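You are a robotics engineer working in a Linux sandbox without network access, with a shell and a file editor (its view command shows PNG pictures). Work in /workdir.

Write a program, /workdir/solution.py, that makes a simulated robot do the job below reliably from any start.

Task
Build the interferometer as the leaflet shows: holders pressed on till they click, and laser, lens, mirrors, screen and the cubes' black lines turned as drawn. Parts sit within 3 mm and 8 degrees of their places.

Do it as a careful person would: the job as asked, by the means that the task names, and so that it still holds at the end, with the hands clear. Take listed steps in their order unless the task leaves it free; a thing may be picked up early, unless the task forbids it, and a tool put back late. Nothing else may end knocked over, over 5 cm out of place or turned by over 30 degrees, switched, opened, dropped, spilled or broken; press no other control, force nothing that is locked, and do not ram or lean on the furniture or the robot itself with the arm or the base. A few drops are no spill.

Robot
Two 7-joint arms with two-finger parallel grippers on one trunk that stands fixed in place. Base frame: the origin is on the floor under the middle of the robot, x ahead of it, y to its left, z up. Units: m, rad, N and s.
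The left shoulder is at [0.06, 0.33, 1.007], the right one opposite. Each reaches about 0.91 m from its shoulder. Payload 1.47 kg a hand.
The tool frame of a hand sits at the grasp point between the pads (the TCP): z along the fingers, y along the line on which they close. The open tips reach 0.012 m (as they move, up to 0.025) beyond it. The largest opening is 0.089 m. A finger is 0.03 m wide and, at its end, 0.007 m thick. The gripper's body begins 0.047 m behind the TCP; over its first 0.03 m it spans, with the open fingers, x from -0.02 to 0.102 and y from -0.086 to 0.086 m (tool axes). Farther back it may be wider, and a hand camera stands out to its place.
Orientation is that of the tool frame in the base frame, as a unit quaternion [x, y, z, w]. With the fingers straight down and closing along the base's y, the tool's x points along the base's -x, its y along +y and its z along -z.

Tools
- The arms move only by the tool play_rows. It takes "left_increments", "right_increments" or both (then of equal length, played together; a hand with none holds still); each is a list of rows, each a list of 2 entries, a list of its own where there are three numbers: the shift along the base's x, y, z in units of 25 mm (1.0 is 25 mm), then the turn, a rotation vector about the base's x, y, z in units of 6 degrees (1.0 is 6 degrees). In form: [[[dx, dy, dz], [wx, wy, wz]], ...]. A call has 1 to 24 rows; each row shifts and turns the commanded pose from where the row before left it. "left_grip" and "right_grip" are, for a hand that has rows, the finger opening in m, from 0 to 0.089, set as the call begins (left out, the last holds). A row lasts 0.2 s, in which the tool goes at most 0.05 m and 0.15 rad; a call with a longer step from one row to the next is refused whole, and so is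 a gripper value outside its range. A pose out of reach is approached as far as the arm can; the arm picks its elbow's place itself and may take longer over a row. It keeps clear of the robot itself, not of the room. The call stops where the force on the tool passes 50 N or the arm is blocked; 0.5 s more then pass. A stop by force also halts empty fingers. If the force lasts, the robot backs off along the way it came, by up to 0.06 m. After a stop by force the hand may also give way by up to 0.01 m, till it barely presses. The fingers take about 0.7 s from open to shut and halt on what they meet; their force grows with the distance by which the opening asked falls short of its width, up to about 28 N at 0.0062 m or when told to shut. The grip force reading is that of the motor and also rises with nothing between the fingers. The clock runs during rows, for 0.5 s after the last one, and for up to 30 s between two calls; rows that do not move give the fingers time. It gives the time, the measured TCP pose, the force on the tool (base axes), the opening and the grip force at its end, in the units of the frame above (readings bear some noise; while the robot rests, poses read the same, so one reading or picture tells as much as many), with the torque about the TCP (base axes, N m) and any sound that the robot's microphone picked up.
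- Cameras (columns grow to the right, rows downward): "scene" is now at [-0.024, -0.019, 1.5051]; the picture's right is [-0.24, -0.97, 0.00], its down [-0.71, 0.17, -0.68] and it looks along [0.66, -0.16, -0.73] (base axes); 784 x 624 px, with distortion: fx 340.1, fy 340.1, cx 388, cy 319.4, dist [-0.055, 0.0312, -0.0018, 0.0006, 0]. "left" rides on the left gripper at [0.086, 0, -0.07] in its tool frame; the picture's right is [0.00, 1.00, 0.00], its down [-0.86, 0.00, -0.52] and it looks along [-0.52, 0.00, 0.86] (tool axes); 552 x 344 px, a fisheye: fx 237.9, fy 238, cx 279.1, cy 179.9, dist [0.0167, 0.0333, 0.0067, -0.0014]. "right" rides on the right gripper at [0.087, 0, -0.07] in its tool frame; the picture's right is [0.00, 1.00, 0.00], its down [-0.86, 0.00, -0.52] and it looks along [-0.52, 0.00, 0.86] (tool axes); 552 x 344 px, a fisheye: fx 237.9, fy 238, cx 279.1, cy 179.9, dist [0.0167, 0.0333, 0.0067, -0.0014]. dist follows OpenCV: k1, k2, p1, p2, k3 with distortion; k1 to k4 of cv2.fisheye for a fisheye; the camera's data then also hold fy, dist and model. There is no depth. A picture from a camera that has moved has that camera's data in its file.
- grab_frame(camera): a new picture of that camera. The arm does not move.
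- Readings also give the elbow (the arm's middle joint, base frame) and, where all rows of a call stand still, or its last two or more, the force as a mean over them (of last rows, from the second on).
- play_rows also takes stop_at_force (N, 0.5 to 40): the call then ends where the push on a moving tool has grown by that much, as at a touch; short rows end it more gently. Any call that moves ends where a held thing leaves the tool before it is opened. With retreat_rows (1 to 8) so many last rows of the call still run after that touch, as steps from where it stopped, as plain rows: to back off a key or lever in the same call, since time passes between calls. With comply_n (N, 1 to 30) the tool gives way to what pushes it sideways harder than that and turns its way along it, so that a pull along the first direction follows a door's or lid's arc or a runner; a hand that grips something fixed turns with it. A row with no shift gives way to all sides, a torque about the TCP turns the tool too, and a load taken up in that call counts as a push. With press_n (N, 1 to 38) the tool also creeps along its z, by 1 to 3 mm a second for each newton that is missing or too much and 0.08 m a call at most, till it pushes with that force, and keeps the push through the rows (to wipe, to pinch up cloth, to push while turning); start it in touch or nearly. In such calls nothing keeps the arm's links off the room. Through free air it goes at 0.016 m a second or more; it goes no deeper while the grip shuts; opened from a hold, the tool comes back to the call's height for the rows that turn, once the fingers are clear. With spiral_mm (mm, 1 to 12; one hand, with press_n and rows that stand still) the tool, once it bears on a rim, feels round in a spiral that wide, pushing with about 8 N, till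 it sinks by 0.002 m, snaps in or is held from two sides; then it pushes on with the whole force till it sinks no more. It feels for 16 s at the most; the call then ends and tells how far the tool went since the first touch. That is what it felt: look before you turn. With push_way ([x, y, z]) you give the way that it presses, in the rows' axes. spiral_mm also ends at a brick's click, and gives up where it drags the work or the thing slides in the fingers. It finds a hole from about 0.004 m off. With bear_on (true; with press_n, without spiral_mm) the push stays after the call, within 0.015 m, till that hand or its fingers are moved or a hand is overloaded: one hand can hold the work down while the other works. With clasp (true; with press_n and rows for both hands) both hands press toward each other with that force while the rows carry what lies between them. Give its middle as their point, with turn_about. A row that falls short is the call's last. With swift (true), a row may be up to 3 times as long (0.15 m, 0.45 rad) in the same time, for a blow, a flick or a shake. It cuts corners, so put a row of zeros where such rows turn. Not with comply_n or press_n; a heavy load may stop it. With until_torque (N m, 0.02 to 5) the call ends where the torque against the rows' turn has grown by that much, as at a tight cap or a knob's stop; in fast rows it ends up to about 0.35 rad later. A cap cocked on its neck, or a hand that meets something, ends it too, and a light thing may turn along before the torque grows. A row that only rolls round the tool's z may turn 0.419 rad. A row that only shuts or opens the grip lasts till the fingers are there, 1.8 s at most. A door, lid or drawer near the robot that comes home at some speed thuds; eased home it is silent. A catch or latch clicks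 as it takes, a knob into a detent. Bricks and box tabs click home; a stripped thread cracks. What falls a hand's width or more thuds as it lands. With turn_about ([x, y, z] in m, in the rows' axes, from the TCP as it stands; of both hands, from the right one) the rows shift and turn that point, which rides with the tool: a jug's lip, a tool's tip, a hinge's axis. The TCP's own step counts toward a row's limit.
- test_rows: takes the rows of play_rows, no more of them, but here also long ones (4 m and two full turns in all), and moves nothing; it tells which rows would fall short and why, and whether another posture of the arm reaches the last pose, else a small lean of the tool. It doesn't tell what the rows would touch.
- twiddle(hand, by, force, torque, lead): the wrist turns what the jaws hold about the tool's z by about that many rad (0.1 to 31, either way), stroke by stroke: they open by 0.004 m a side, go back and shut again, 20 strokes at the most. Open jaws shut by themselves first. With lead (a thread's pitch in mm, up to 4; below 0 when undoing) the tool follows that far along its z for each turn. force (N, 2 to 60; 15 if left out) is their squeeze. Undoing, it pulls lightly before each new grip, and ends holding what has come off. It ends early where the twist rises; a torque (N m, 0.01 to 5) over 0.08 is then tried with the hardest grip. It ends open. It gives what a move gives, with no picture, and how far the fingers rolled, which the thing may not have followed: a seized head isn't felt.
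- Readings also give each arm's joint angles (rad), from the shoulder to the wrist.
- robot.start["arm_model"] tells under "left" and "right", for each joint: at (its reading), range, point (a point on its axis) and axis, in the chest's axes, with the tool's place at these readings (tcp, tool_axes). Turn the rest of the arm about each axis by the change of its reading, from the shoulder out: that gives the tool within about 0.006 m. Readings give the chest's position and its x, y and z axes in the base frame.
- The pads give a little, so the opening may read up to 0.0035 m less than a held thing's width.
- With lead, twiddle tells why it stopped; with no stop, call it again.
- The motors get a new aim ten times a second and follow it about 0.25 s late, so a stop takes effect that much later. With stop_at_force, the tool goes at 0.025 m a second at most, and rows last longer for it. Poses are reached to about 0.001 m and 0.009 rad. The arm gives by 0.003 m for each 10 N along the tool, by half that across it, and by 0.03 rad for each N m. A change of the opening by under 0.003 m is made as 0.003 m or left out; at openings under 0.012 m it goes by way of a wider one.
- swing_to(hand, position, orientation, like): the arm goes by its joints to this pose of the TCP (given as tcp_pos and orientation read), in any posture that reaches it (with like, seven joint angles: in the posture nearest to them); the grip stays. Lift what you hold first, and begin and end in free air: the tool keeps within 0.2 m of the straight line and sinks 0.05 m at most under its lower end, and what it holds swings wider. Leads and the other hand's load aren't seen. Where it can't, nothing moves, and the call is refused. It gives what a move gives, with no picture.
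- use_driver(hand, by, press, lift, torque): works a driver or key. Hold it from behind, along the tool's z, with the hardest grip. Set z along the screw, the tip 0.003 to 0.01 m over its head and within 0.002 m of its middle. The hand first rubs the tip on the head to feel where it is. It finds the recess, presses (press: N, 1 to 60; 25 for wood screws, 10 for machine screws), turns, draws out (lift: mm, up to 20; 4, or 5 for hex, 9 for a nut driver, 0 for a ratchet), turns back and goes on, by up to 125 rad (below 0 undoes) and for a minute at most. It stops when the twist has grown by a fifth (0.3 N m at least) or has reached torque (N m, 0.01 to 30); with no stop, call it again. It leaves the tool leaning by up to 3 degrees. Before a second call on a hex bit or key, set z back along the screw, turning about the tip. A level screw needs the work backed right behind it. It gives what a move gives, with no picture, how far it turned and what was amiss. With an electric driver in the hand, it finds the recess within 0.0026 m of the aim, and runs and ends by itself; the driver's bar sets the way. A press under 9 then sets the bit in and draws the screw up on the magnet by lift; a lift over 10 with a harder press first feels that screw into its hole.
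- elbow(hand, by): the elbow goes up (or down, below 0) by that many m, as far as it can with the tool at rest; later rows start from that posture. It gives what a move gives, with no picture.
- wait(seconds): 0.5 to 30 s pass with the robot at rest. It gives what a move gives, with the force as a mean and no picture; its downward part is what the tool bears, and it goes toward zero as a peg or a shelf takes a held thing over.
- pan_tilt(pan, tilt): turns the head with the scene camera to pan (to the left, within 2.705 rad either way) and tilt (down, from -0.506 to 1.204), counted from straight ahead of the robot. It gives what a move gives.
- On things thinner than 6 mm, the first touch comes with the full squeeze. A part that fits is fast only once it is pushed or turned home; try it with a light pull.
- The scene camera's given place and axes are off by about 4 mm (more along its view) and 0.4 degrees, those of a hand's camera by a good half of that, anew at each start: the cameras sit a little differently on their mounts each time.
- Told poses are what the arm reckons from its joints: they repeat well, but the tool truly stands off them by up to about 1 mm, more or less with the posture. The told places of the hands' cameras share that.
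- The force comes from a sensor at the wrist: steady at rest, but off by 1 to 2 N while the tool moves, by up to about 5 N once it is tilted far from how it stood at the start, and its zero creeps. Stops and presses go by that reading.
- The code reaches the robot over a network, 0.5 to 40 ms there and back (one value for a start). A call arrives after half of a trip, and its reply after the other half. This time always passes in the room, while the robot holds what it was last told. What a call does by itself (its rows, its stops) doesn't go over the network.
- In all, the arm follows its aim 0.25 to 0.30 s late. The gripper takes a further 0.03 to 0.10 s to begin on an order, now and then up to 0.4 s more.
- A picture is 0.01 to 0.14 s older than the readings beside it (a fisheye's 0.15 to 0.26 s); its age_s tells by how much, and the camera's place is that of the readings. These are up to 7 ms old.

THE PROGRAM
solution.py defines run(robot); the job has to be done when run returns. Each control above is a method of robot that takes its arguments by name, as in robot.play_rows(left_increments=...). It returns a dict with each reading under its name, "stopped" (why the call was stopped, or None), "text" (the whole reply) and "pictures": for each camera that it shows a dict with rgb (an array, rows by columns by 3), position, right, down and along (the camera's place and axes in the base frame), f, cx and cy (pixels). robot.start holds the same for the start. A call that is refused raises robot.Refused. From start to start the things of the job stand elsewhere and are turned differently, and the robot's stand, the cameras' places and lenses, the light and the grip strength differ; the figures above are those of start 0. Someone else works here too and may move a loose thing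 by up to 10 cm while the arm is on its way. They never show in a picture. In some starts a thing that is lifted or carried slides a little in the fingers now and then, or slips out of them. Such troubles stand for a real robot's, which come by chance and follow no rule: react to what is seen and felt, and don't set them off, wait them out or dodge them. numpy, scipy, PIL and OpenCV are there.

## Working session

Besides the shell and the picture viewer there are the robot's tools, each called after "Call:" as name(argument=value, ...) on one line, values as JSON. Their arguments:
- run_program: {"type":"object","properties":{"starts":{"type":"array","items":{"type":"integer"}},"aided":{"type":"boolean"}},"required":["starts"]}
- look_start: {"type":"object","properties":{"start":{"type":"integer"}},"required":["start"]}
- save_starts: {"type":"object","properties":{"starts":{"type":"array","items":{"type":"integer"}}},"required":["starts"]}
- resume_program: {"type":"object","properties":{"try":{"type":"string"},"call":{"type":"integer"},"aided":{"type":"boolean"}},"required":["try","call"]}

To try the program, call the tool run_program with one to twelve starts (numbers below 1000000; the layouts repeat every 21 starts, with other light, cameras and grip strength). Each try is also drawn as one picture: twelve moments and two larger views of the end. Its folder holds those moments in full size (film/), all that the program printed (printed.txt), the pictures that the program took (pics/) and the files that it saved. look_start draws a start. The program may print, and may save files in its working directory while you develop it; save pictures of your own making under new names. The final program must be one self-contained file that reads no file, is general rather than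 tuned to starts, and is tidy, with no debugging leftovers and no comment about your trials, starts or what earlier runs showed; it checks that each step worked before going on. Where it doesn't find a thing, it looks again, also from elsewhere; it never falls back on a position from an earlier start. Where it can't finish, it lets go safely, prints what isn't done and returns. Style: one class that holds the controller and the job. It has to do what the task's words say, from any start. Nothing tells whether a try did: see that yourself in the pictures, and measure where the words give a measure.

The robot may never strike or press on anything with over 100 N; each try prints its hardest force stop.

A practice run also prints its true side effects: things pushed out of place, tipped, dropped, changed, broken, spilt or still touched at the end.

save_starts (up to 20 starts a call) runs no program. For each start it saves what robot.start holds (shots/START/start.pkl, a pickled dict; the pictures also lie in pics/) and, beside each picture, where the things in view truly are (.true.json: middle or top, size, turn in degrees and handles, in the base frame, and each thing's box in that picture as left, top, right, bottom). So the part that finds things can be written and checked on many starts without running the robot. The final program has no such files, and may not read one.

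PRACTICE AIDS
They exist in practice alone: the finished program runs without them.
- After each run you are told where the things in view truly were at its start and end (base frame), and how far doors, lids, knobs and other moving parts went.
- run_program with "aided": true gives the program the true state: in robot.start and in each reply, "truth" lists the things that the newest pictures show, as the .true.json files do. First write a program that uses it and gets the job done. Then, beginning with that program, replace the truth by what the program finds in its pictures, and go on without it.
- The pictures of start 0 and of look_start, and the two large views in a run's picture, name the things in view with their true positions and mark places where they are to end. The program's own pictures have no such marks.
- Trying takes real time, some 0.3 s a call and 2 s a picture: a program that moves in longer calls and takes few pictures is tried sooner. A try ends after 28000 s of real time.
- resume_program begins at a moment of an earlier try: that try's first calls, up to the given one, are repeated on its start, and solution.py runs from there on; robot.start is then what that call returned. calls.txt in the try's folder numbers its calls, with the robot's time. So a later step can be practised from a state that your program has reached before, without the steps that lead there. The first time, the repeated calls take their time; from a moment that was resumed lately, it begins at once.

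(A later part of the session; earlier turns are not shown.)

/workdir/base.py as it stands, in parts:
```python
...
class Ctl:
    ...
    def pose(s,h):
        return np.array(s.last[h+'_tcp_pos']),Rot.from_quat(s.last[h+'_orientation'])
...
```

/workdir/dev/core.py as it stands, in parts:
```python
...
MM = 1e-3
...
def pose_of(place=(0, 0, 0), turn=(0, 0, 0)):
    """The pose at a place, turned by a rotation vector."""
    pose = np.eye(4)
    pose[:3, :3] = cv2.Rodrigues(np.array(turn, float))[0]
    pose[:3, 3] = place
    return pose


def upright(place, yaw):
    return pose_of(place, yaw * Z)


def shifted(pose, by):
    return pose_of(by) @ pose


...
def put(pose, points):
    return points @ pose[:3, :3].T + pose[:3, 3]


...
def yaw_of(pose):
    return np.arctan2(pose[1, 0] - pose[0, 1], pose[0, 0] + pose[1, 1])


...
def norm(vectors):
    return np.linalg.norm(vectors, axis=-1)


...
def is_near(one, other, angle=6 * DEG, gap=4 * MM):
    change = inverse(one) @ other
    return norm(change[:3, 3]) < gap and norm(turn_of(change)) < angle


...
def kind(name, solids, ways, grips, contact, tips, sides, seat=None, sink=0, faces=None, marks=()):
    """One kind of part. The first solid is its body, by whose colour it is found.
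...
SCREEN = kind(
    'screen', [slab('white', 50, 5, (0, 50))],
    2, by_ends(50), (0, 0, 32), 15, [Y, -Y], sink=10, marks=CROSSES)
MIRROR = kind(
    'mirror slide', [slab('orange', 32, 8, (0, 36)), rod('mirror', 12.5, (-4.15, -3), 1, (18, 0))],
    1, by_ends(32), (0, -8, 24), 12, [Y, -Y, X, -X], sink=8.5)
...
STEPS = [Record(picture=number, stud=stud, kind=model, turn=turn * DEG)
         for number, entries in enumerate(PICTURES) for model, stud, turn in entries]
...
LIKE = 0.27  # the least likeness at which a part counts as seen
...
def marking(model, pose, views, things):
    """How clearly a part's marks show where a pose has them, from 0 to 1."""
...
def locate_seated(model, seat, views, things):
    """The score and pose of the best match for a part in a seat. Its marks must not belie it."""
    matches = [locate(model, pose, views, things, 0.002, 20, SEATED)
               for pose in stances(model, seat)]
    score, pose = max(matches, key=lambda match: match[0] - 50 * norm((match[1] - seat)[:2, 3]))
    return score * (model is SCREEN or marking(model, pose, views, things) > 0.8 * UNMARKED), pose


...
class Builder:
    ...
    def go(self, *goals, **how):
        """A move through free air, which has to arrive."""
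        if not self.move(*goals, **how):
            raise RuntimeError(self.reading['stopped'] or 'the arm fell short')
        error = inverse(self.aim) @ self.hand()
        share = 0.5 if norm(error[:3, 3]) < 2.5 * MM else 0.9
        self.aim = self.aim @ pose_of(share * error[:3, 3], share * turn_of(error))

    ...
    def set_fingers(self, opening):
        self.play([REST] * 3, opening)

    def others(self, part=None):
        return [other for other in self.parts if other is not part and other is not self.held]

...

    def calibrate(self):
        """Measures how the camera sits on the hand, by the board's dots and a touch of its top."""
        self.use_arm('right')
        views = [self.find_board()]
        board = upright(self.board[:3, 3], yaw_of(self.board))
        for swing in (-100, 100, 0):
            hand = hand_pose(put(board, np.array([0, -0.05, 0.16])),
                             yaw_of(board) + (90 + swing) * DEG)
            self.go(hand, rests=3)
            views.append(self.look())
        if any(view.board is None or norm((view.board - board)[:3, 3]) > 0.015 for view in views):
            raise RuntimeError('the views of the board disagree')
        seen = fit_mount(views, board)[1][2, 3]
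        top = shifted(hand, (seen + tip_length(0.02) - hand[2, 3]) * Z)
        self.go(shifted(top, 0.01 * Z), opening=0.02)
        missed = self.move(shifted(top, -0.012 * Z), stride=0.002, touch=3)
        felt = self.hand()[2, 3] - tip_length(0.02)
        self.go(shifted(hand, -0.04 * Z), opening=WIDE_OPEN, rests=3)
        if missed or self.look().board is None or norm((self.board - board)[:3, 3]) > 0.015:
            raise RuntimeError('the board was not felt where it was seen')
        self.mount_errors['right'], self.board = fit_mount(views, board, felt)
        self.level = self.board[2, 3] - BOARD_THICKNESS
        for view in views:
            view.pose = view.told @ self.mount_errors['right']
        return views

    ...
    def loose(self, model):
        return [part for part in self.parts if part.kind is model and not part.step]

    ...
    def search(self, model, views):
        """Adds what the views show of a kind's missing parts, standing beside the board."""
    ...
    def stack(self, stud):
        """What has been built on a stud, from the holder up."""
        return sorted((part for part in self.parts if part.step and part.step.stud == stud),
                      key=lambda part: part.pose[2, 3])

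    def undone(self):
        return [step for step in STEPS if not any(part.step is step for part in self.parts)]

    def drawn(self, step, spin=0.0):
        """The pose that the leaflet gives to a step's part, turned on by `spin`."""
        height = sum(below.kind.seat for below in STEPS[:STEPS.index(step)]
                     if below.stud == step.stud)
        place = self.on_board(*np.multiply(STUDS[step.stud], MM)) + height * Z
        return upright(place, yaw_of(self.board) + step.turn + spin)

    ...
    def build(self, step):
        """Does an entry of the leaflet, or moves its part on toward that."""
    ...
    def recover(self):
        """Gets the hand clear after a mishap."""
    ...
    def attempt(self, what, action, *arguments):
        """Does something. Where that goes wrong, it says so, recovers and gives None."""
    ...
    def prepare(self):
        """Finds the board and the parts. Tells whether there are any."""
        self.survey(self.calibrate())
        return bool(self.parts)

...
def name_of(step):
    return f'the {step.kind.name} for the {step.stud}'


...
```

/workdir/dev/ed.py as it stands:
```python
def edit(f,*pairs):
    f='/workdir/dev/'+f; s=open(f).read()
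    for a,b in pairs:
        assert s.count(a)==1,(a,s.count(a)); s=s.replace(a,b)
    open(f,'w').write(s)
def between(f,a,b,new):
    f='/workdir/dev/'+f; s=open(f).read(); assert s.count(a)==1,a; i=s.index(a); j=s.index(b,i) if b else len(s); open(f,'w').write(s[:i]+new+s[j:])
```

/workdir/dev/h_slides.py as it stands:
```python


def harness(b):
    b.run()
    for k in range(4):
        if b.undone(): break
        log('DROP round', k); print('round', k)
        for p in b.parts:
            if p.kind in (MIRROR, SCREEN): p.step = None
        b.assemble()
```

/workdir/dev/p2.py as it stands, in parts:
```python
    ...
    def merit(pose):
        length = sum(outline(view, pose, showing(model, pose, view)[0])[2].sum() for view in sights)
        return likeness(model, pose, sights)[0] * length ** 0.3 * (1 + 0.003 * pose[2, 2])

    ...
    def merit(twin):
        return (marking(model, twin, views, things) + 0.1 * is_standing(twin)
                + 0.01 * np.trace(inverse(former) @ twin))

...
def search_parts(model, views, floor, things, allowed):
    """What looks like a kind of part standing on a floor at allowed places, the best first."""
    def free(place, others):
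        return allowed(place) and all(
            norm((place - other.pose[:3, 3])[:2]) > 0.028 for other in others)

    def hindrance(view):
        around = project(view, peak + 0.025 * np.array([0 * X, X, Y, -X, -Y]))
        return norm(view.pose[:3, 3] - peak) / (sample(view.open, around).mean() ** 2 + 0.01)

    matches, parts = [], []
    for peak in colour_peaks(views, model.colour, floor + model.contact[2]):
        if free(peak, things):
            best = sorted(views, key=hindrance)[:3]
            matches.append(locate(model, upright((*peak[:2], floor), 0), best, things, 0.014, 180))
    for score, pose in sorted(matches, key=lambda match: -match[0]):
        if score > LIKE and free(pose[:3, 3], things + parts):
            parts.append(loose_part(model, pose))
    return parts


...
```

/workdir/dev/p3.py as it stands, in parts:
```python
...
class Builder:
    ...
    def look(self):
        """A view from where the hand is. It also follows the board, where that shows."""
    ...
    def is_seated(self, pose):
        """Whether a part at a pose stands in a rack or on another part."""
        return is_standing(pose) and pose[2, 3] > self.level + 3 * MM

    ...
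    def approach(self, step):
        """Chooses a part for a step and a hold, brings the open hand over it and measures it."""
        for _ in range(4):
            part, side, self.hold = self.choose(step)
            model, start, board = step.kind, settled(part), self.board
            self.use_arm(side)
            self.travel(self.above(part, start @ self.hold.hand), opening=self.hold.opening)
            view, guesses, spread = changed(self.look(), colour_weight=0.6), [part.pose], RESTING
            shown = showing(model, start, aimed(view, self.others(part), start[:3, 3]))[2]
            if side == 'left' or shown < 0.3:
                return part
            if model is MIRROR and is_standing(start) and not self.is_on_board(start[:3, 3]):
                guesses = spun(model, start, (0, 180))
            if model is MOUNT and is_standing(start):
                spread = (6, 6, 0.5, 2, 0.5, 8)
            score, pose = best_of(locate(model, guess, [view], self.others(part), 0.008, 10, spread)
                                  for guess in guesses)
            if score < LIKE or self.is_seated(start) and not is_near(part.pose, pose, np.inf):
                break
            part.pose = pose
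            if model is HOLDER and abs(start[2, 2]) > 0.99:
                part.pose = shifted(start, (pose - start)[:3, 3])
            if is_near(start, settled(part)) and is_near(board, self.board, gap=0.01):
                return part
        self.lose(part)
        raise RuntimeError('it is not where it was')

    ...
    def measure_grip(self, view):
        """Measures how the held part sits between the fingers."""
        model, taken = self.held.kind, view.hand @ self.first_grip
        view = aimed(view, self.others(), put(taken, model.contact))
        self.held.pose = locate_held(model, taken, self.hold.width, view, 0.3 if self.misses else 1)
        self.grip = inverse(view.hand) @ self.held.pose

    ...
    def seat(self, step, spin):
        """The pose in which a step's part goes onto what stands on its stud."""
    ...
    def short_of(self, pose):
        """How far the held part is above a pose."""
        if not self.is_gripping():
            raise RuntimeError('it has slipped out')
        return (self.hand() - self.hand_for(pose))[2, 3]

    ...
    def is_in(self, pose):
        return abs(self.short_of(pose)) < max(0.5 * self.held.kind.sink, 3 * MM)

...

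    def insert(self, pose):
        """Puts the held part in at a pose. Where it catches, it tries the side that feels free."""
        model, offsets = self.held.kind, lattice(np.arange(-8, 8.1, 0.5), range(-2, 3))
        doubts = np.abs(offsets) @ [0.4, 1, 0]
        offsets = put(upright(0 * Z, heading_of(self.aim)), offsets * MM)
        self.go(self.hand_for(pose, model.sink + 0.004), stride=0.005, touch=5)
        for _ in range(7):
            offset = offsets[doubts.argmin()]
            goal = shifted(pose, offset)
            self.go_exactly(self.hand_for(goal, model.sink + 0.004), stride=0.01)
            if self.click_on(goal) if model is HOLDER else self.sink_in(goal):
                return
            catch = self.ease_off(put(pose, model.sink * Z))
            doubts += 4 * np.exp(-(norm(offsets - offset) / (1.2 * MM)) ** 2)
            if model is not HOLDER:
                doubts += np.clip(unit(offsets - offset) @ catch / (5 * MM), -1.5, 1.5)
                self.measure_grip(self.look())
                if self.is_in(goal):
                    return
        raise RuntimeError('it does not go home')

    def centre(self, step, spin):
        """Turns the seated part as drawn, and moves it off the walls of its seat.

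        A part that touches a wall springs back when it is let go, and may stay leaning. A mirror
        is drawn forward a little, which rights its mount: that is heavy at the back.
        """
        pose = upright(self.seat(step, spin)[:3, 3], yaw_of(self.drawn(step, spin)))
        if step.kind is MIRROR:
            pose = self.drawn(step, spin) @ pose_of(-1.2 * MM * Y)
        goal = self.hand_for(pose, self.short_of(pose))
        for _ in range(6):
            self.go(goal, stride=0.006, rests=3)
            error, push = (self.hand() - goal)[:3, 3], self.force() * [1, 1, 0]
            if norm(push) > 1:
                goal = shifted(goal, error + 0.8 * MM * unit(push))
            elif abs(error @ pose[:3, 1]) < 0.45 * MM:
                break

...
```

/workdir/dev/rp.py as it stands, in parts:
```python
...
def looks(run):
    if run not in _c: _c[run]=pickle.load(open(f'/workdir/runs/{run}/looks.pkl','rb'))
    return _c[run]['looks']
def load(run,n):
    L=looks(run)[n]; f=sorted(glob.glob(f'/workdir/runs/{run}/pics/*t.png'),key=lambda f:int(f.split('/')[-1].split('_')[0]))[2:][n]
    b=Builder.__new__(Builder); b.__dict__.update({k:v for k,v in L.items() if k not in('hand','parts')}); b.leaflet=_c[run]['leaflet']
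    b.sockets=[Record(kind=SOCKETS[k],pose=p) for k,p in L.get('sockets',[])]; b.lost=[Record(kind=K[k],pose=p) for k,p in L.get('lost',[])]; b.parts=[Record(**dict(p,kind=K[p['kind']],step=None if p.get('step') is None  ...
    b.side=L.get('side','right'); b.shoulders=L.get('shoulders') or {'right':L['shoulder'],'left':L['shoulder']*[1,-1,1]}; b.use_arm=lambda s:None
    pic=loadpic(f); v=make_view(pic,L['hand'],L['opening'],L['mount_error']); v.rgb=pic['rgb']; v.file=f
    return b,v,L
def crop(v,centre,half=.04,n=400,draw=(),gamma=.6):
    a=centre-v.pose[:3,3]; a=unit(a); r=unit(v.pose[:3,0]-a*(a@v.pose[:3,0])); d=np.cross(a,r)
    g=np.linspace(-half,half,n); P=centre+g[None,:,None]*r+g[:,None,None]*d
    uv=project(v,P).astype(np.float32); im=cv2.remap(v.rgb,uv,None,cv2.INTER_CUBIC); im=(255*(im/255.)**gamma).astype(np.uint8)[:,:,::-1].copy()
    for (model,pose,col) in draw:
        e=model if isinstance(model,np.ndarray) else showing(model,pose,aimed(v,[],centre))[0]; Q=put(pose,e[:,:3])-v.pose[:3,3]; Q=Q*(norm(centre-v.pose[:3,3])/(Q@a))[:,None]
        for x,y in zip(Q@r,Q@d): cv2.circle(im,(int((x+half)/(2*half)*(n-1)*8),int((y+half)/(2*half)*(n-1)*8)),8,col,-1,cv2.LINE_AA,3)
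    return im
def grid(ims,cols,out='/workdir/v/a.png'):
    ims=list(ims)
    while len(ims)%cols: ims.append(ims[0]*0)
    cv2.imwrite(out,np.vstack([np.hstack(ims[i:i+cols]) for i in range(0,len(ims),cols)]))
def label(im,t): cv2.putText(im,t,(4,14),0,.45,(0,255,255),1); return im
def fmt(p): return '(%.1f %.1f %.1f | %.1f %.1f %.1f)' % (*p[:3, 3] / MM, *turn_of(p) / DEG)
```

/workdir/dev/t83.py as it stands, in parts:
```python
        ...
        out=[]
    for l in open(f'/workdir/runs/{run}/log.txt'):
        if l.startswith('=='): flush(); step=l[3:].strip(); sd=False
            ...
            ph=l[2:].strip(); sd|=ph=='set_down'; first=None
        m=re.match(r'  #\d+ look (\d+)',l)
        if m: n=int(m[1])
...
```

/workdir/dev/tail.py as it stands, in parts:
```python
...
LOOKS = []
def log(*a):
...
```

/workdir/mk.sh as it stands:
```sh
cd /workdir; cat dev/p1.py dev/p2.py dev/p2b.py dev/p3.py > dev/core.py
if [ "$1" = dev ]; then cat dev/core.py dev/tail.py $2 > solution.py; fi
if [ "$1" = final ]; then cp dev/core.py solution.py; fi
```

```bash
cd /workdir/dev; export OMP_NUM_THREADS=1 OPENBLAS_NUM_THREADS=1; cat > t93.py <<'E'
from rp import *
import os,re
which=sys.argv[1]; k=SCREEN if which=='screen' else MIRROR
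for run in sys.argv[2:]:
    run=os.path.basename(run); Ls=looks(run); ph=''; rec={}
    for l in open(f'/workdir/runs/{run}/log.txt'):
        if l.startswith('=='): step=l[3:].strip(); rec={}
        if l.startswith('- '): ph=l[2:].strip()
        m=re.match(r'  #\d+ t\d+ \d+ \[(.*?)\] e .*? F \[(.*?)\]',l)
        if m: rec.setdefault(ph,[]).append((np.array(m[1].split(),float)*MM,np.array(m[2].split(),float)))
        m=re.match(r'    grip change \[(.*?)\] contact \[(.*?)\]',l)
        if m: rec['g']=(m[1].split()[1],m[2].split()[0])
        m=re.match(r'  #\d+ look (\d+)',l)
        if m and ph=='release' and step.startswith(k.name+'@') and 'centre' in rec:
            n=int(m[1]); b,v,L=load(run,n); st=next(s for s in STEPS if s.kind.name+'@'+s.stud==step); goal=b.drawn(st)
            part=min(b.loose(k),key=lambda p:norm((p.pose-goal)[:3,3]))
            views=[v]
            if Ls[n+1]['phase']=='check' and Ls[n+1]['step']!='inspect': views=[load(run,n+i)[1] for i in range(1,5)]
            s,p=locate_seated(k,goal,views,b.others(part)); ax=goal[:3,1]*np.sign(goal[:3,1]@v.hand[:3,0])
            hand=v.hand.copy(); hand[:3,3]=rec['centre'][-1][0]; held=hand@b.grip
            post=b.stack(st.stud)[-1]
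            print('%-14s %-4s top %5.1f | foot %5.1f lean %5.1f post %5.1f drag %5.1f lift %5.1f Fz %4.1f Fx %4.1f relmove %4.1f n%d g %s camback %d'%(run,st.stud[:4],(put(p,k.height*Z)-goal[:3,3])@ax/MM,(held-goal)[:3,3]@ax/MM,np.degrees(held[:3,2]@ax),(put(post.pose,post.kind.seat*Z)-goal[:3,3])@ax/MM,(rec['centre'][-1][0]-rec['insert'][-1][0])@ax/MM,(rec['centre'][-1][0]-rec['insert'][-1][0])[2]/MM,rec['centre'][-1][1][2]-rec['carry'][-1][1][2],(rec['centre'][-1][1]-rec['carry'][-1][1])@ax,(rec['release'][0][0]-rec['centre'][-1][0])@ax/MM,len(rec['centre']),rec.get('g'),ax@goal[:3,1]>0),flush=True)
E
(python3 t93.py mirror ../runs/03[078]* > /tmp/m.txt &); python3 t93.py screen ../runs/03[0178]* > /tmp/s.txt; sort -k4,4n /tmp/s.txt | cut -c1-150 | awk 'NR<=14 || NR%4==0 || $4>2.5'; wc -l /tmp/s.txt
```

```text
031_start74    scre top  -5.7 | foot  -0.3 lean   0.1 post  -0.7 drag  -0.1 lift   0.0 Fz  0.3 Fx  0.1 relmove  0.0 n1 g ('-0.4', '-0.2') camback 1
038_start96    scre top  -5.7 | foot  -1.1 lean   0.1 post  -1.3 drag   0.1 lift   0.1 Fz  0.6 Fx -0.1 relmove  0.0 n1 g ('-0.2', '-0.1') camback 1
038_start107   scre top  -5.6 | foot  -0.7 lean  -0.0 post   0.2 drag  -0.4 lift   0.0 Fz  0.0 Fx -0.0 relmove  0.0 n3 g ('-0.3', '-1.1') camback 1
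038_start109   scre top  -5.4 | foot   0.1 lean  -0.1 post   0.1 drag   0.1 lift   0.0 Fz  0.3 Fx -0.3 relmove  0.0 n1 g ('-0.5', '-0.2') camback 1
038_start107   scre top  -3.9 | foot  -0.3 lean   0.2 post   0.2 drag   0.0 lift   0.0 Fz  0.4 Fx -0.1 relmove  0.0 n1 g ('-0.3', '-0.2') camback 1
038_start110   scre top  -3.9 | foot  -0.6 lean   0.1 post  -0.7 drag   0.1 lift   0.0 Fz  0.2 Fx -0.0 relmove  0.0 n1 g ('-0.3', '-0.6') camback 1
038_start93    scre top  -3.9 | foot  -0.7 lean   0.2 post  -0.5 drag   0.0 lift   0.0 Fz  0.3 Fx -0.3 relmove  0.0 n1 g ('-0.3', '0.1') camback 1
038_start109   scre top  -3.2 | foot   0.3 lean  -0.1 post   0.1 drag   0.1 lift   0.0 Fz  0.4 Fx -0.0 relmove  0.0 n1 g ('-0.9', '-0.4') camback 1
037_start105   scre top  -2.8 | foot  -2.2 lean  -0.1 post  -2.2 drag  -1.0 lift  -0.1 Fz  0.3 Fx  0.1 relmove  0.0 n1 g ('-0.2', '-0.4') camback 1
038_start106   scre top  -1.3 | foot  -0.1 lean  -0.1 post  -0.1 drag   0.0 lift   0.0 Fz  0.0 Fx -0.3 relmove  0.3 n1 g ('-0.4', '-0.4') camback 1
031_start64    scre top  -1.1 | foot  -0.7 lean  -0.3 post  -1.3 drag   0.1 lift   0.1 Fz  0.1 Fx -0.0 relmove  0.0 n2 g ('-0.4', '-0.4') camback 1
037_start94    scre top  -1.0 | foot  -1.5 lean   0.0 post  -1.2 drag  -0.9 lift   0.2 Fz  0.2 Fx -0.1 relmove  0.0 n1 g ('-0.6', '-0.3') camback 1
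038_start108   scre top  -1.0 | foot  -0.7 lean   0.1 post  -0.5 drag  -0.6 lift   0.4 Fz  0.8 Fx -0.2 relmove  0.0 n2 g ('-0.4', '-0.3') camback 1
037_start102   scre top  -0.9 | foot  -1.1 lean  -0.1 post  -0.4 drag  -0.2 lift   0.0 Fz  0.1 Fx -0.5 relmove  0.0 n2 g ('-0.6', '-0.1') camback 1
038_start93    scre top  -0.9 | foot  -0.9 lean   0.1 post  -0.6 drag  -0.0 lift   0.0 Fz  0.4 Fx -0.1 relmove  0.0 n1 g ('-0.3', '0.3') camback 1
038_start106   scre top  -0.7 | foot  -0.2 lean   0.1 post  -0.1 drag   0.0 lift   0.0 Fz  0.1 Fx -0.1 relmove  0.0 n1 g ('-0.1', '-0.2') camback 1
038_start103   scre top  -0.6 | foot  -0.9 lean   0.3 post  -0.6 drag   1.0 lift   0.1 Fz  0.5 Fx -0.3 relmove  0.9 n1 g ('-0.5', '-0.1') camback 1
038_start110   scre top  -0.5 | foot  -0.9 lean  -0.1 post  -0.7 drag  -0.9 lift   0.0 Fz  0.5 Fx -0.3 relmove  0.0 n3 g ('-0.7', '-0.2') camback 1
031_start72    scre top  -0.3 | foot  -0.3 lean  -0.1 post  -0.8 drag  -0.1 lift   0.0 Fz -0.2 Fx -0.3 relmove  0.0 n1 g ('-0.1', '-0.6') camback 1
038_start96    scre top  -0.3 | foot  -0.7 lean  -0.3 post  -1.3 drag   0.0 lift   0.0 Fz  0.2 Fx -0.1 relmove  0.0 n1 g ('-1.2', '-0.4') camback 1
038_start108   scre top  -0.2 | foot  -0.2 lean  -0.2 post  -0.5 drag   0.0 lift   0.0 Fz  0.3 Fx -0.3 relmove -0.0 n1 g ('-0.3', '-0.4') camback 1
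038_start110   scre top  -0.1 | foot  -1.3 lean   0.3 post  -0.7 drag  -0.8 lift   0.0 Fz -0.1 Fx  0.1 relmove  0.0 n2 g ('-0.4', '0.1') camback 1
031_start73    scre top   0.1 | foot  -0.1 lean  -0.2 post  -0.6 drag   0.1 lift   0.1 Fz -0.1 Fx -0.0 relmove -0.0 n1 g ('-0.8', '-0.1') camback 1
031_start68    scre top   0.2 | foot  -0.5 lean   0.1 post  -0.6 drag  -0.2 lift   0.4 Fz  0.5 Fx -0.5 relmove  0.0 n2 g ('-0.5', '-0.4') camback 1
038_start103   scre top   0.3 | foot  -1.0 lean   0.1 post  -0.6 drag  -0.9 lift   0.1 Fz -0.1 Fx -0.2 relmove  0.0 n2 g ('-0.3', '-0.5') camback 1
038_start106   scre top   0.6 | foot   0.1 lean   0.0 post  -0.1 drag   0.1 lift   0.0 Fz  0.5 Fx -0.0 relmove  0.0 n1 g ('-0.5', '-0.5') camback 1
037_start93    scre top   2.3 | foot  -0.2 lean   0.1 post  -0.4 drag   0.1 lift   0.0 Fz  0.7 Fx -0.3 relmove -0.1 n1 g ('-0.3', '0.2') camback 1
038_start109   scre top   2.9 | foot  -0.3 lean   0.4 post   0.1 drag  -0.0 lift   0.0 Fz  0.2 Fx -0.3 relmove  0.0 n1 g ('-0.3', '0.1') camback 1
038_start96    scre top   3.0 | foot  -0.9 lean  -0.1 post  -1.3 drag   0.1 lift   0.0 Fz  0.5 Fx -0.1 relmove  0.0 n1 g ('-2.7', '1.3') camback 1
037_start96    scre top   3.2 | foot   0.3 lean  -0.2 post   0.0 drag   0.1 lift   0.0 Fz  0.4 Fx -0.2 relmove  0.0 n1 g ('-0.8', '-0.6') camback 1
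038_start96    scre top   4.4 | foot  -0.7 lean  -0.0 post  -1.3 drag  -0.9 lift   0.9 Fz -0.1 Fx  0.2 relmove -0.5 n6 g ('-0.6', '-0.1') camback 1
038_start107   scre top   5.0 | foot   0.4 lean  -0.2 post   0.1 drag   0.0 lift   0.0 Fz  0.4 Fx  0.0 relmove  0.0 n1 g ('-0.7', '-0.4') camback 1
038_start96    scre top   5.5 | foot  -1.1 lean  -0.5 post  -1.2 drag  -1.0 lift   0.0 Fz -0.1 Fx  0.1 relmove  0.0 n1 g ('-1.3', '-0.5') camback 1
038_start96    scre top   6.4 | foot  -1.3 lean   0.2 post  -1.3 drag  -0.9 lift   0.3 Fz  0.0 Fx  0.0 relmove  0.0 n1 g ('-0.8', '-0.5') camback 1
038_start96    scre top   6.7 | foot  -1.2 lean  -0.0 post  -1.3 drag  -0.9 lift   0.0 Fz  0.5 Fx -0.1 relmove  0.0 n1 g ('-1.8', '-0.6') camback 1
038_start96    scre top   6.7 | foot  -1.3 lean  -0.2 post  -1.2 drag  -0.9 lift   0.2 Fz  0.1 Fx -0.0 relmove  0.6 n1 g ('-0.8', '-1.5') camback 1
037_start96    scre top   7.3 | foot  -0.1 lean   0.3 post   0.0 drag   0.1 lift   0.0 Fz  0.3 Fx -0.1 relmove  0.0 n1 g ('-0.4', '0.3') camback 1
74 /tmp/s.txt
```

```bash
cd /workdir/dev; export OMP_NUM_THREADS=1 OPENBLAS_NUM_THREADS=1; cat > t94.py <<'E'
from rp import *
import core
run=sys.argv[1]; Ls=looks(run)
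ns=[i for i,L in enumerate(Ls) if L['phase'] in('survey','calibrate')]
b,_,L=load(run,ns[-1]+1); views=[]
for n in ns:
    v=load(run,n)[1]; v.pose=v.told@b.mount_errors['right']; views.append(v)
scr=b.loose(SCREEN)[0]; print('survey',fmt(scr.pose),[fmt(p.pose) for p in b.loose(MIRROR)])
b.parts=[p for p in b.parts if p is not scr]
ol=core.locate
def loc(model,pose,vs,*a,**k):
    s,p=ol(model,pose,vs,*a,**k); print('  peak',(pose[:2,3]/MM).round(),'%.2f'%s,fmt(p),[next(i for i,w in enumerate(views) if w is v) for v in vs]); return s,p
core.locate=loc
b.search(SCREEN,views)
c=put(scr.pose,SCREEN.middle)
grid([label(crop(v,c,.06,300,draw=[(SCREEN,scr.pose,(0,255,0))],gamma=1),str(i)) for i,v in enumerate(views)],4)
E
python3 t94.py 038_start110; sort -k4,4n /tmp/m.txt | awk '{print $4}' | awk '{h[int($1+100.5)-100]++} END{for(k=-8;k<9;k++) printf "%d:%d ",k,h[k]; print ""}'; grep ^038 /tmp/m.txt | awk '{h[int($4+100.5)-100]++} END{for(k=-8;k<9;k++) printf "%d:%d ",k,h[k]; print ""}'; grep ^038 /tmp/m.txt | sort -k4,4n | awk '$4>2.4||$4<-2.4' | cut -c1-150
```

```text
survey (633.2 -641.2 744.6 | 0.0 0.0 84.0) ['(567.9 -647.0 745.0 | 0.1 -0.1 -96.6)', '(502.7 -639.7 744.9 | -0.0 0.0 -97.6)']
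  peak [ 551. -613.] 0.24 (538.8 -610.2 744.9 | -0.0 -0.0 -8.5) [7, 3, 6]
  peak [ 596. -619.] 0.29 (590.9 -617.2 744.9 | -0.0 -0.0 -8.9) [7, 8, 6]
  peak [ 629. -628.] 0.35 (615.7 -623.3 745.0 | 0.0 0.0 -14.0) [8, 0, 7]
  peak [ 533. -610.] 0.24 (538.8 -610.1 744.9 | 0.0 -0.0 -8.5) [7, 3, 6]
  peak [ 626. -646.] 0.36 (634.0 -641.2 744.8 | 0.0 0.0 79.8) [8, 0, 5]
  peak [ 548. -595.] 0.32 (558.0 -613.6 744.8 | 0.0 0.0 -23.4) [7, 8, 4]
  peak [ 599. -595.] 0.16 (613.8 -609.8 744.8 | 0.0 0.0 10.0) [7, 8, 3]
  peak [ 614. -616.] 0.26 (597.7 -618.0 744.9 | -0.0 -0.0 -8.1) [7, 8, 6]
  peak [ 566. -592.] 0.18 (561.6 -605.1 744.8 | 0.0 0.0 -30.0) [7, 8, 3]
  peak [ 635. -601.] 0.12 (620.7 -615.3 744.8 | 0.0 0.0 10.0) [8, 7, 2]
  peak [ 533. -583.] 0.09 (521.3 -597.6 744.8 | 0.0 0.0 -90.0) [7, 8, 4]
  peak [ 617. -598.] 0.26 (611.0 -616.1 744.8 | 0.0 0.0 13.3) [7, 8, 3]
  peak [ 569. -616.] 0.26 (555.1 -616.2 744.9 | 0.0 0.0 -18.7) [7, 8, 3]
  peak [ 611. -634.] 0.36 (607.7 -630.5 744.8 | 0.0 0.0 -5.6) [8, 7, 0]
  peak [ 584. -583.] 0.09 (569.4 -597.6 744.8 | 0.0 0.0 -10.0) [7, 8, 3]
  peak [ 551. -577.] 0.07 (545.2 -590.1 744.8 | 0.0 0.0 60.0) [7, 8, 4]
  peak [ 515. -583.] 0.11 (506.2 -596.3 744.8 | 0.0 0.0 80.0) [7, 8, 4]
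  peak [ 647. -622.] 0.47 (633.2 -641.2 744.6 | 0.0 0.0 84.0) [8, 2, 0]
  peak [ 611. -580.] 0.07 (600.6 -588.9 744.8 | 0.0 0.0 70.0) [7, 8, 3]
  peak [ 596. -646.] 0.33 (607.8 -641.9 744.8 | 0.0 -0.0 70.7) [7, 8, 6]
  peak [ 629. -583.] 0.10 (642.6 -596.6 744.8 | 0.0 0.0 80.0) [7, 8, 3]
  peak [ 623. -664.] 0.40 (631.7 -656.1 744.8 | 0.0 -0.0 81.9) [8, 0, 5]
  peak [ 653. -604.] 0.17 (654.5 -614.8 744.8 | 0.0 0.0 40.0) [8, 2, 0]
  peak [ 650. -640.] 0.36 (634.0 -641.2 744.8 | 0.0 0.0 79.4) [8, 0, 5]
  peak [ 500. -610.] 0.23 (516.5 -620.5 744.8 | -0.0 0.0 -91.6) [7, 4, 3]
  peak [ 569. -571.] 0.06 (560.3 -579.7 744.8 | 0.0 0.0 -30.0) [7, 8, 4]
  peak [ 605. -664.] 0.24 (612.5 -646.9 744.8 | -0.1 0.0 44.7) [8, 7, 0]
  peak [ 539. -634.] 0.23 (535.5 -647.0 744.8 | 0.0 0.0 2.0) [7, 3, 6]
  peak [ 527. -565.] 0.07 (515.3 -576.7 744.8 | 0.0 0.0 -70.0) [7, 8, 4]
  peak [ 647. -586.] 0.15 (636.1 -601.5 744.8 | 0.0 0.0 80.0) [8, 2, 0]
  peak [ 650. -667.] 0.40 (631.8 -656.1 744.8 | 0.0 0.0 -98.0) [8, 0, 5]
-8:0 -7:0 -6:0 -5:2 -4:1 -3:2 -2:1 -1:27 0:49 1:14 2:8 3:4 4:0 5:1 6:3 7:0 8:0 
-8:0 -7:0 -6:0 -5:1 -4:0 -3:0 -2:0 -1:24 0:35 1:11 2:7 3:4 4:0 5:0 6:1 7:0 8:0 
038_start106   near top  -5.4 | foot   1.1 lean   0.1 post  -1.1 drag   1.4 lift   0.0 Fz  0.3 Fx -0.1 relmove  0.1 n1 g ('1.1', '0.9') camback 0
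038_start107   far  top   2.7 | foot  -1.3 lean  -0.2 post  -0.5 drag  -1.0 lift  -0.2 Fz  0.0 Fx  0.3 relmove -0.1 n1 g ('-1.3', '-0.3') camback 1
038_start108   far  top   2.8 | foot  -1.0 lean  -0.2 post   1.4 drag  -2.0 lift  -0.2 Fz  0.0 Fx  0.0 relmove  0.0 n1 g ('-1.3', '-0.6') camback 1
038_start96    far  top   2.8 | foot  -1.3 lean   0.1 post   0.7 drag  -2.6 lift   0.0 Fz  0.0 Fx  0.1 relmove -0.0 n1 g ('0.4', '-1.8') camback 1
038_start96    far  top   3.4 | foot  -1.3 lean  -0.1 post   0.7 drag  -0.5 lift  -0.2 Fz  0.3 Fx -0.0 relmove  0.0 n1 g ('-0.9', '-0.9') camback 1
038_start108   far  top   6.4 | foot  -1.2 lean   0.1 post   1.3 drag  -2.2 lift  -0.2 Fz  0.0 Fx  0.7 relmove -0.2 n1 g ('-0.7', '-0.1') camback 1
```

View /workdir/v/a.png

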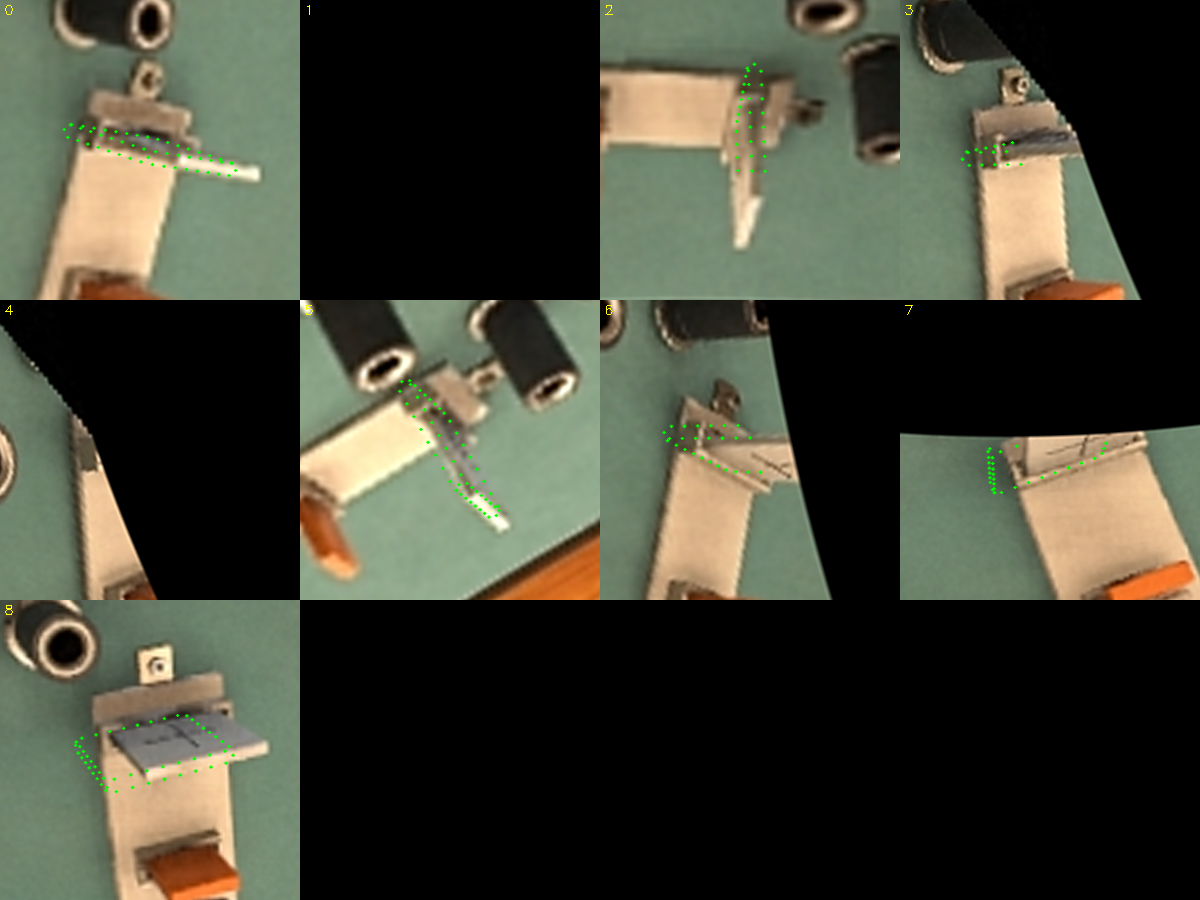

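```bash
cd /workdir/dev; export OMP_NUM_THREADS=1 OPENBLAS_NUM_THREADS=1; cat > t95.py <<'E'
from rp import *
import core,os
ol=core.locate
for run in sys.argv[1:]:
    run=os.path.basename(run); Ls=looks(run)
    ns=[i for i,L in enumerate(Ls) if L['phase'] in('survey','calibrate')]
    ns=ns[-9:-5]+ns[-4:]
    b,_,L=load(run,ns[-1]+1); views=[]
    for n in ns:
        v=load(run,n)[1]; v.pose=v.told@b.mount_errors['right']; views.append(v)
    m=sorted((p.pose[:3,3] for p in b.loose(MIRROR)),key=lambda p:p[0]); true=2*m[1]-m[0]
    b.parts=[p for p in b.parts if p.kind is not SCREEN]; C=[]
    def loc(model,pose,vs,things,*a,**k):
        s,p=ol(model,pose,vs,things,*a,**k); C.append((norm((p[:3,3]-true)[:2])/MM,s,marking(model,p,views,things),marking(model,p,vs,things))); return s,p
    core.locate=loc; b.search(SCREEN,views); C=np.array(C); g=C[:,0]<4
    f=lambda v: '%.2f/%.2f'%(v[g].max(initial=0),v[~g].max(initial=0))
    print(run.ljust(15),'score',f(C[:,1]),'mark',f(C[:,2]),'mark3',f(C[:,3]),'sum',f(C[:,1]+.5*C[:,2]),'sum3',f(C[:,1]+.5*C[:,3]),flush=True)
E
(python3 t95.py ../runs/03[016]* > /tmp/a.txt &); python3 t95.py ../runs/03[578]*; sleep 20; cat /tmp/a.txt
```

```text
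035_start76     score 0.61/0.57 mark 0.39/0.33 mark3 0.39/0.34 sum 0.80/0.58 sum3 0.80/0.72
035_start77     score 0.72/0.48 mark 0.30/0.25 mark3 0.30/0.27 sum 0.87/0.50 sum3 0.87/0.50
035_start78     score 0.61/0.43 mark 0.21/0.08 mark3 0.23/0.18 sum 0.71/0.45 sum3 0.73/0.46
035_start79     score 0.72/0.44 mark 0.17/0.07 mark3 0.18/0.14 sum 0.80/0.45 sum3 0.80/0.46
035_start80     score 0.72/0.47 mark 0.18/0.08 mark3 0.18/0.12 sum 0.81/0.48 sum3 0.81/0.48
035_start81     score 0.74/0.60 mark 0.20/0.11 mark3 0.30/0.30 sum 0.84/0.62 sum3 0.87/0.62
035_start82     score 0.57/0.47 mark 0.20/0.12 mark3 0.23/0.19 sum 0.66/0.49 sum3 0.68/0.50
035_start84     score 0.72/0.49 mark 0.15/0.05 mark3 0.15/0.28 sum 0.80/0.50 sum3 0.80/0.50
037_start100    score 0.52/0.44 mark 0.31/0.13 mark3 0.33/0.20 sum 0.67/0.46 sum3 0.68/0.47
037_start101    score 0.70/0.47 mark 0.27/0.10 mark3 0.28/0.14 sum 0.83/0.50 sum3 0.84/0.50
037_start102    score 0.74/0.59 mark 0.23/0.10 mark3 0.26/0.30 sum 0.86/0.61 sum3 0.87/0.61
037_start103    score 0.54/0.48 mark 0.17/0.08 mark3 0.20/0.13 sum 0.62/0.51 sum3 0.64/0.52
037_start105    score 0.60/0.43 mark 0.24/0.30 mark3 0.24/0.30 sum 0.72/0.58 sum3 0.72/0.58
037_start93     score 0.59/0.48 mark 0.30/0.10 mark3 0.30/0.32 sum 0.74/0.51 sum3 0.74/0.52
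037_start94     score 0.71/0.50 mark 0.28/0.14 mark3 0.29/0.30 sum 0.85/0.52 sum3 0.86/0.52
037_start95     score 0.56/0.49 mark 0.30/0.09 mark3 0.30/0.14 sum 0.70/0.50 sum3 0.70/0.52
037_start96     score 0.62/0.54 mark 0.28/0.16 mark3 0.34/0.13 sum 0.76/0.56 sum3 0.79/0.56
037_start97     score 0.69/0.60 mark 0.35/0.10 mark3 0.35/0.30 sum 0.86/0.65 sum3 0.86/0.72
037_start98     score 0.67/0.40 mark 0.28/0.09 mark3 0.28/0.17 sum 0.81/0.43 sum3 0.81/0.44
037_start99     score 0.62/0.45 mark 0.22/0.30 mark3 0.26/0.37 sum 0.73/0.56 sum3 0.75/0.60
038_start103    score 0.52/0.49 mark 0.11/0.11 mark3 0.15/0.10 sum 0.58/0.51 sum3 0.60/0.52
038_start106    score 0.72/0.61 mark 0.24/0.18 mark3 0.27/0.30 sum 0.84/0.66 sum3 0.86/0.67
038_start107    score 0.68/0.53 mark 0.21/0.17 mark3 0.21/0.24 sum 0.79/0.57 sum3 0.79/0.57
038_start108    score 0.74/0.62 mark 0.16/0.07 mark3 0.20/0.30 sum 0.82/0.64 sum3 0.84/0.65
038_start109    score 0.73/0.52 mark 0.36/0.07 mark3 0.36/0.30 sum 0.91/0.54 sum3 0.91/0.54
038_start110    score 0.40/0.47 mark 0.38/0.13 mark3 0.39/0.17 sum 0.59/0.48 sum3 0.59/0.49
038_start93     score 0.61/0.48 mark 0.20/0.19 mark3 0.23/0.23 sum 0.71/0.50 sum3 0.72/0.51
038_start96     score 0.61/0.55 mark 0.29/0.15 mark3 0.35/0.17 sum 0.76/0.59 sum3 0.79/0.59
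030_start14     score 0.62/0.43 mark 0.27/0.10 mark3 0.27/0.09 sum 0.75/0.45 sum3 0.75/0.45
030_start2117   score 0.73/0.51 mark 0.13/0.12 mark3 0.30/0.30 sum 0.80/0.52 sum3 0.87/0.56
030_start2139   score 0.75/0.63 mark 0.25/0.11 mark3 0.27/0.30 sum 0.87/0.67 sum3 0.88/0.67
030_start2170   score 0.58/0.47 mark 0.15/0.06 mark3 0.15/0.30 sum 0.65/0.47 sum3 0.65/0.47
030_start2193   score 0.70/0.46 mark 0.13/0.07 mark3 0.30/0.07 sum 0.77/0.47 sum3 0.85/0.48
030_start2216   score 0.54/0.48 mark 0.30/0.09 mark3 0.30/0.09 sum 0.69/0.50 sum3 0.69/0.50
030_start2220   score 0.43/0.40 mark 0.21/0.10 mark3 0.24/0.10 sum 0.53/0.41 sum3 0.55/0.42
030_start2222   score 0.72/0.53 mark 0.13/0.19 mark3 0.30/0.30 sum 0.78/0.55 sum3 0.87/0.57
030_start60     score 0.64/0.43 mark 0.21/0.07 mark3 0.22/0.30 sum 0.74/0.46 sum3 0.75/0.46
030_start64     score 0.73/0.45 mark 0.22/0.10 mark3 0.26/0.30 sum 0.84/0.48 sum3 0.86/0.52
031_start2220   score 0.52/0.42 mark 0.21/0.19 mark3 0.23/0.22 sum 0.63/0.44 sum3 0.64/0.44
031_start2222   score 0.71/0.43 mark 0.41/0.14 mark3 0.44/0.17 sum 0.92/0.47 sum3 0.93/0.47
031_start64     score 0.70/0.45 mark 0.26/0.16 mark3 0.31/0.30 sum 0.83/0.48 sum3 0.85/0.51
031_start67     score 0.73/0.60 mark 0.37/0.11 mark3 0.37/0.13 sum 0.92/0.63 sum3 0.92/0.64
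031_start68     score 0.52/0.53 mark 0.32/0.14 mark3 0.34/0.17 sum 0.68/0.55 sum3 0.69/0.55
031_start69     score 0.71/0.50 mark 0.16/0.12 mark3 0.16/0.30 sum 0.79/0.53 sum3 0.79/0.53
031_start70     score 0.72/0.52 mark 0.17/0.18 mark3 0.17/0.30 sum 0.81/0.55 sum3 0.81/0.56
031_start71     score 0.73/0.53 mark 0.24/0.20 mark3 0.30/0.30 sum 0.85/0.55 sum3 0.87/0.68
031_start72     score 0.70/0.51 mark 0.17/0.15 mark3 0.21/0.30 sum 0.79/0.53 sum3 0.81/0.54
031_start73     score 0.68/0.47 mark 0.34/0.10 mark3 0.35/0.27 sum 0.85/0.49 sum3 0.86/0.50
031_start74     score 0.64/0.56 mark 0.31/0.09 mark3 0.28/0.17 sum 0.80/0.58 sum3 0.79/0.58
031_start75     score 0.70/0.53 mark 0.22/0.06 mark3 0.26/0.11 sum 0.81/0.55 sum3 0.83/0.55
036_start85     score 0.70/0.62 mark 0.24/0.10 mark3 0.25/0.30 sum 0.82/0.68 sum3 0.82/0.68
036_start86     score 0.74/0.61 mark 0.24/0.13 mark3 0.24/0.17 sum 0.86/0.64 sum3 0.86/0.64
036_start87     score 0.74/0.55 mark 0.15/0.12 mark3 0.20/0.30 sum 0.82/0.58 sum3 0.84/0.58
036_start88     score 0.75/0.49 mark 0.47/0.11 mark3 0.48/0.15 sum 0.98/0.53 sum3 0.99/0.53
036_start89     score 0.66/0.48 mark 0.32/0.14 mark3 0.34/0.20 sum 0.82/0.52 sum3 0.83/0.52
036_start90     score 0.67/0.55 mark 0.20/0.15 mark3 0.23/0.30 sum 0.77/0.59 sum3 0.78/0.61
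036_start91     score 0.59/0.42 mark 0.27/0.21 mark3 0.27/0.30 sum 0.72/0.46 sum3 0.72/0.47
036_start92     score 0.67/0.48 mark 0.24/0.08 mark3 0.30/0.30 sum 0.79/0.50 sum3 0.82/0.63
```

```bash
cd /workdir && python3 - <<'E'
import sys; sys.path.insert(0,'dev')
from ed import *
edit('p2.py',("""    matches, parts = [], []
    for peak in""","""    def merit(match):
        return match[0] + 0.5 * marking(model, match[1], views, things)

    matches, parts = [], []
    for peak in"""),
("    for score, pose in sorted(matches, key=lambda match: -match[0]):\n","    for score, pose in sorted(matches, key=merit, reverse=True):\n"))
edit('p3.py',("""        pose = upright(self.seat(step, spin)[:3, 3], yaw_of(self.drawn(step, spin)))
        if step.kind is MIRROR:
            pose = self.drawn(step, spin) @ pose_of(-1.2 * MM * Y)
""","""        pose = self.drawn(step, spin) @ pose_of(-1.2 * MM * Y * (step.kind is MIRROR))
"""),
("""                self.measure_grip(self.look())
                if self.is_in(goal):
                    return
""","""                if self.has_slid_in(goal):
                    return
"""),
("""    def insert(self, pose):""","""    def has_slid_in(self, pose):
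        \"\"\"Measures the grip anew. Tells whether the part is in, as it has slid in the fingers.\"\"\"
        grip = self.grip
        self.measure_grip(self.look())
        if self.is_in(pose):
            return True
        if self.short_of(pose) < 0:  # it cannot be below its seat, so the picture has misled
            self.grip = grip
        return False

    def insert(self, pose):"""),
("""            if score < LIKE or self.is_seated(start) and not is_near(part.pose, pose, np.inf):
                break
""","""            if (score < (LIKE if self.misses else 1.5 * LIKE)
                    or self.is_seated(start) and not is_near(part.pose, pose, np.inf)):
                break
"""))
E
sh mk.sh dev dev/h_slides.py && python3 dev/lint.py; for r in runs/03[0178]*; do awk '/^- /{ph=$2} /^==/{s=$0} /locate/{ if (ph=="approach"||ph=="find") print s, $0}' $r/log.txt; done | sed 's/@.*locate//' | awk '{for(i=1;i<=NF;i++) if ($i ~ /^0\.[0-9][0-9]$/) {if ($i<0.45) print $2,$3,$i; break}}' | grep -v mirror | sort | uniq -c
```

```text
unused globals []
unknown attrs set() unused set()
long lines []
      6 holder holder 0.00
      1 holder holder 0.01
      2 holder holder 0.05
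      1 holder holder 0.39
      1 kinematic mount 0.19
      1 laser laser 0.00
      1 screen screen 0.29
      1 screen screen 0.36
      1 screen screen 0.38
```

```bash
cd /workdir && cat > dev/h_rel.py <<'E'


def harness(b):
    b.prepare()
    for step in STEPS:
        if step.stud == 'screen':
            for _ in range(5):
                if any(s is step for s in b.undone()): b.attempt(name_of(step), b.build, step)
    step = next(s for s in STEPS if s.kind is SCREEN); V = ['A']; res = {}
    centre, release = b.centre, b.release
    def my_centre(step, spin):
        if V[0] == 'B': b.go(shifted(b.hand(), 1.5 * MM * Z), stride=0.006, rests=3)
        centre(step, spin)
    def my_release(pose):
        if V[0] == 'C': b.set_fingers(b.hold.width + 0.001)
        release(pose)
    b.centre, b.release = my_centre, my_release
    for k in range(54):
        V[0] = 'ABC'[k % 3]; log('DROP variant', V[0])
        for p in b.parts:
            if p.kind is SCREEN: p.step = None
        n = len(LOOKS)
        try: b.build(step); r = '.' if len(LOOKS) - n < 6 else ','
        except RuntimeError as e: r = 'X' if 'sit' in str(e) else '?'; b.recover()
        res[V[0]] = res.get(V[0], '') + r
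    print(res)
E
sh mk.sh dev dev/h_rel.py
```

```text
(no output)
```

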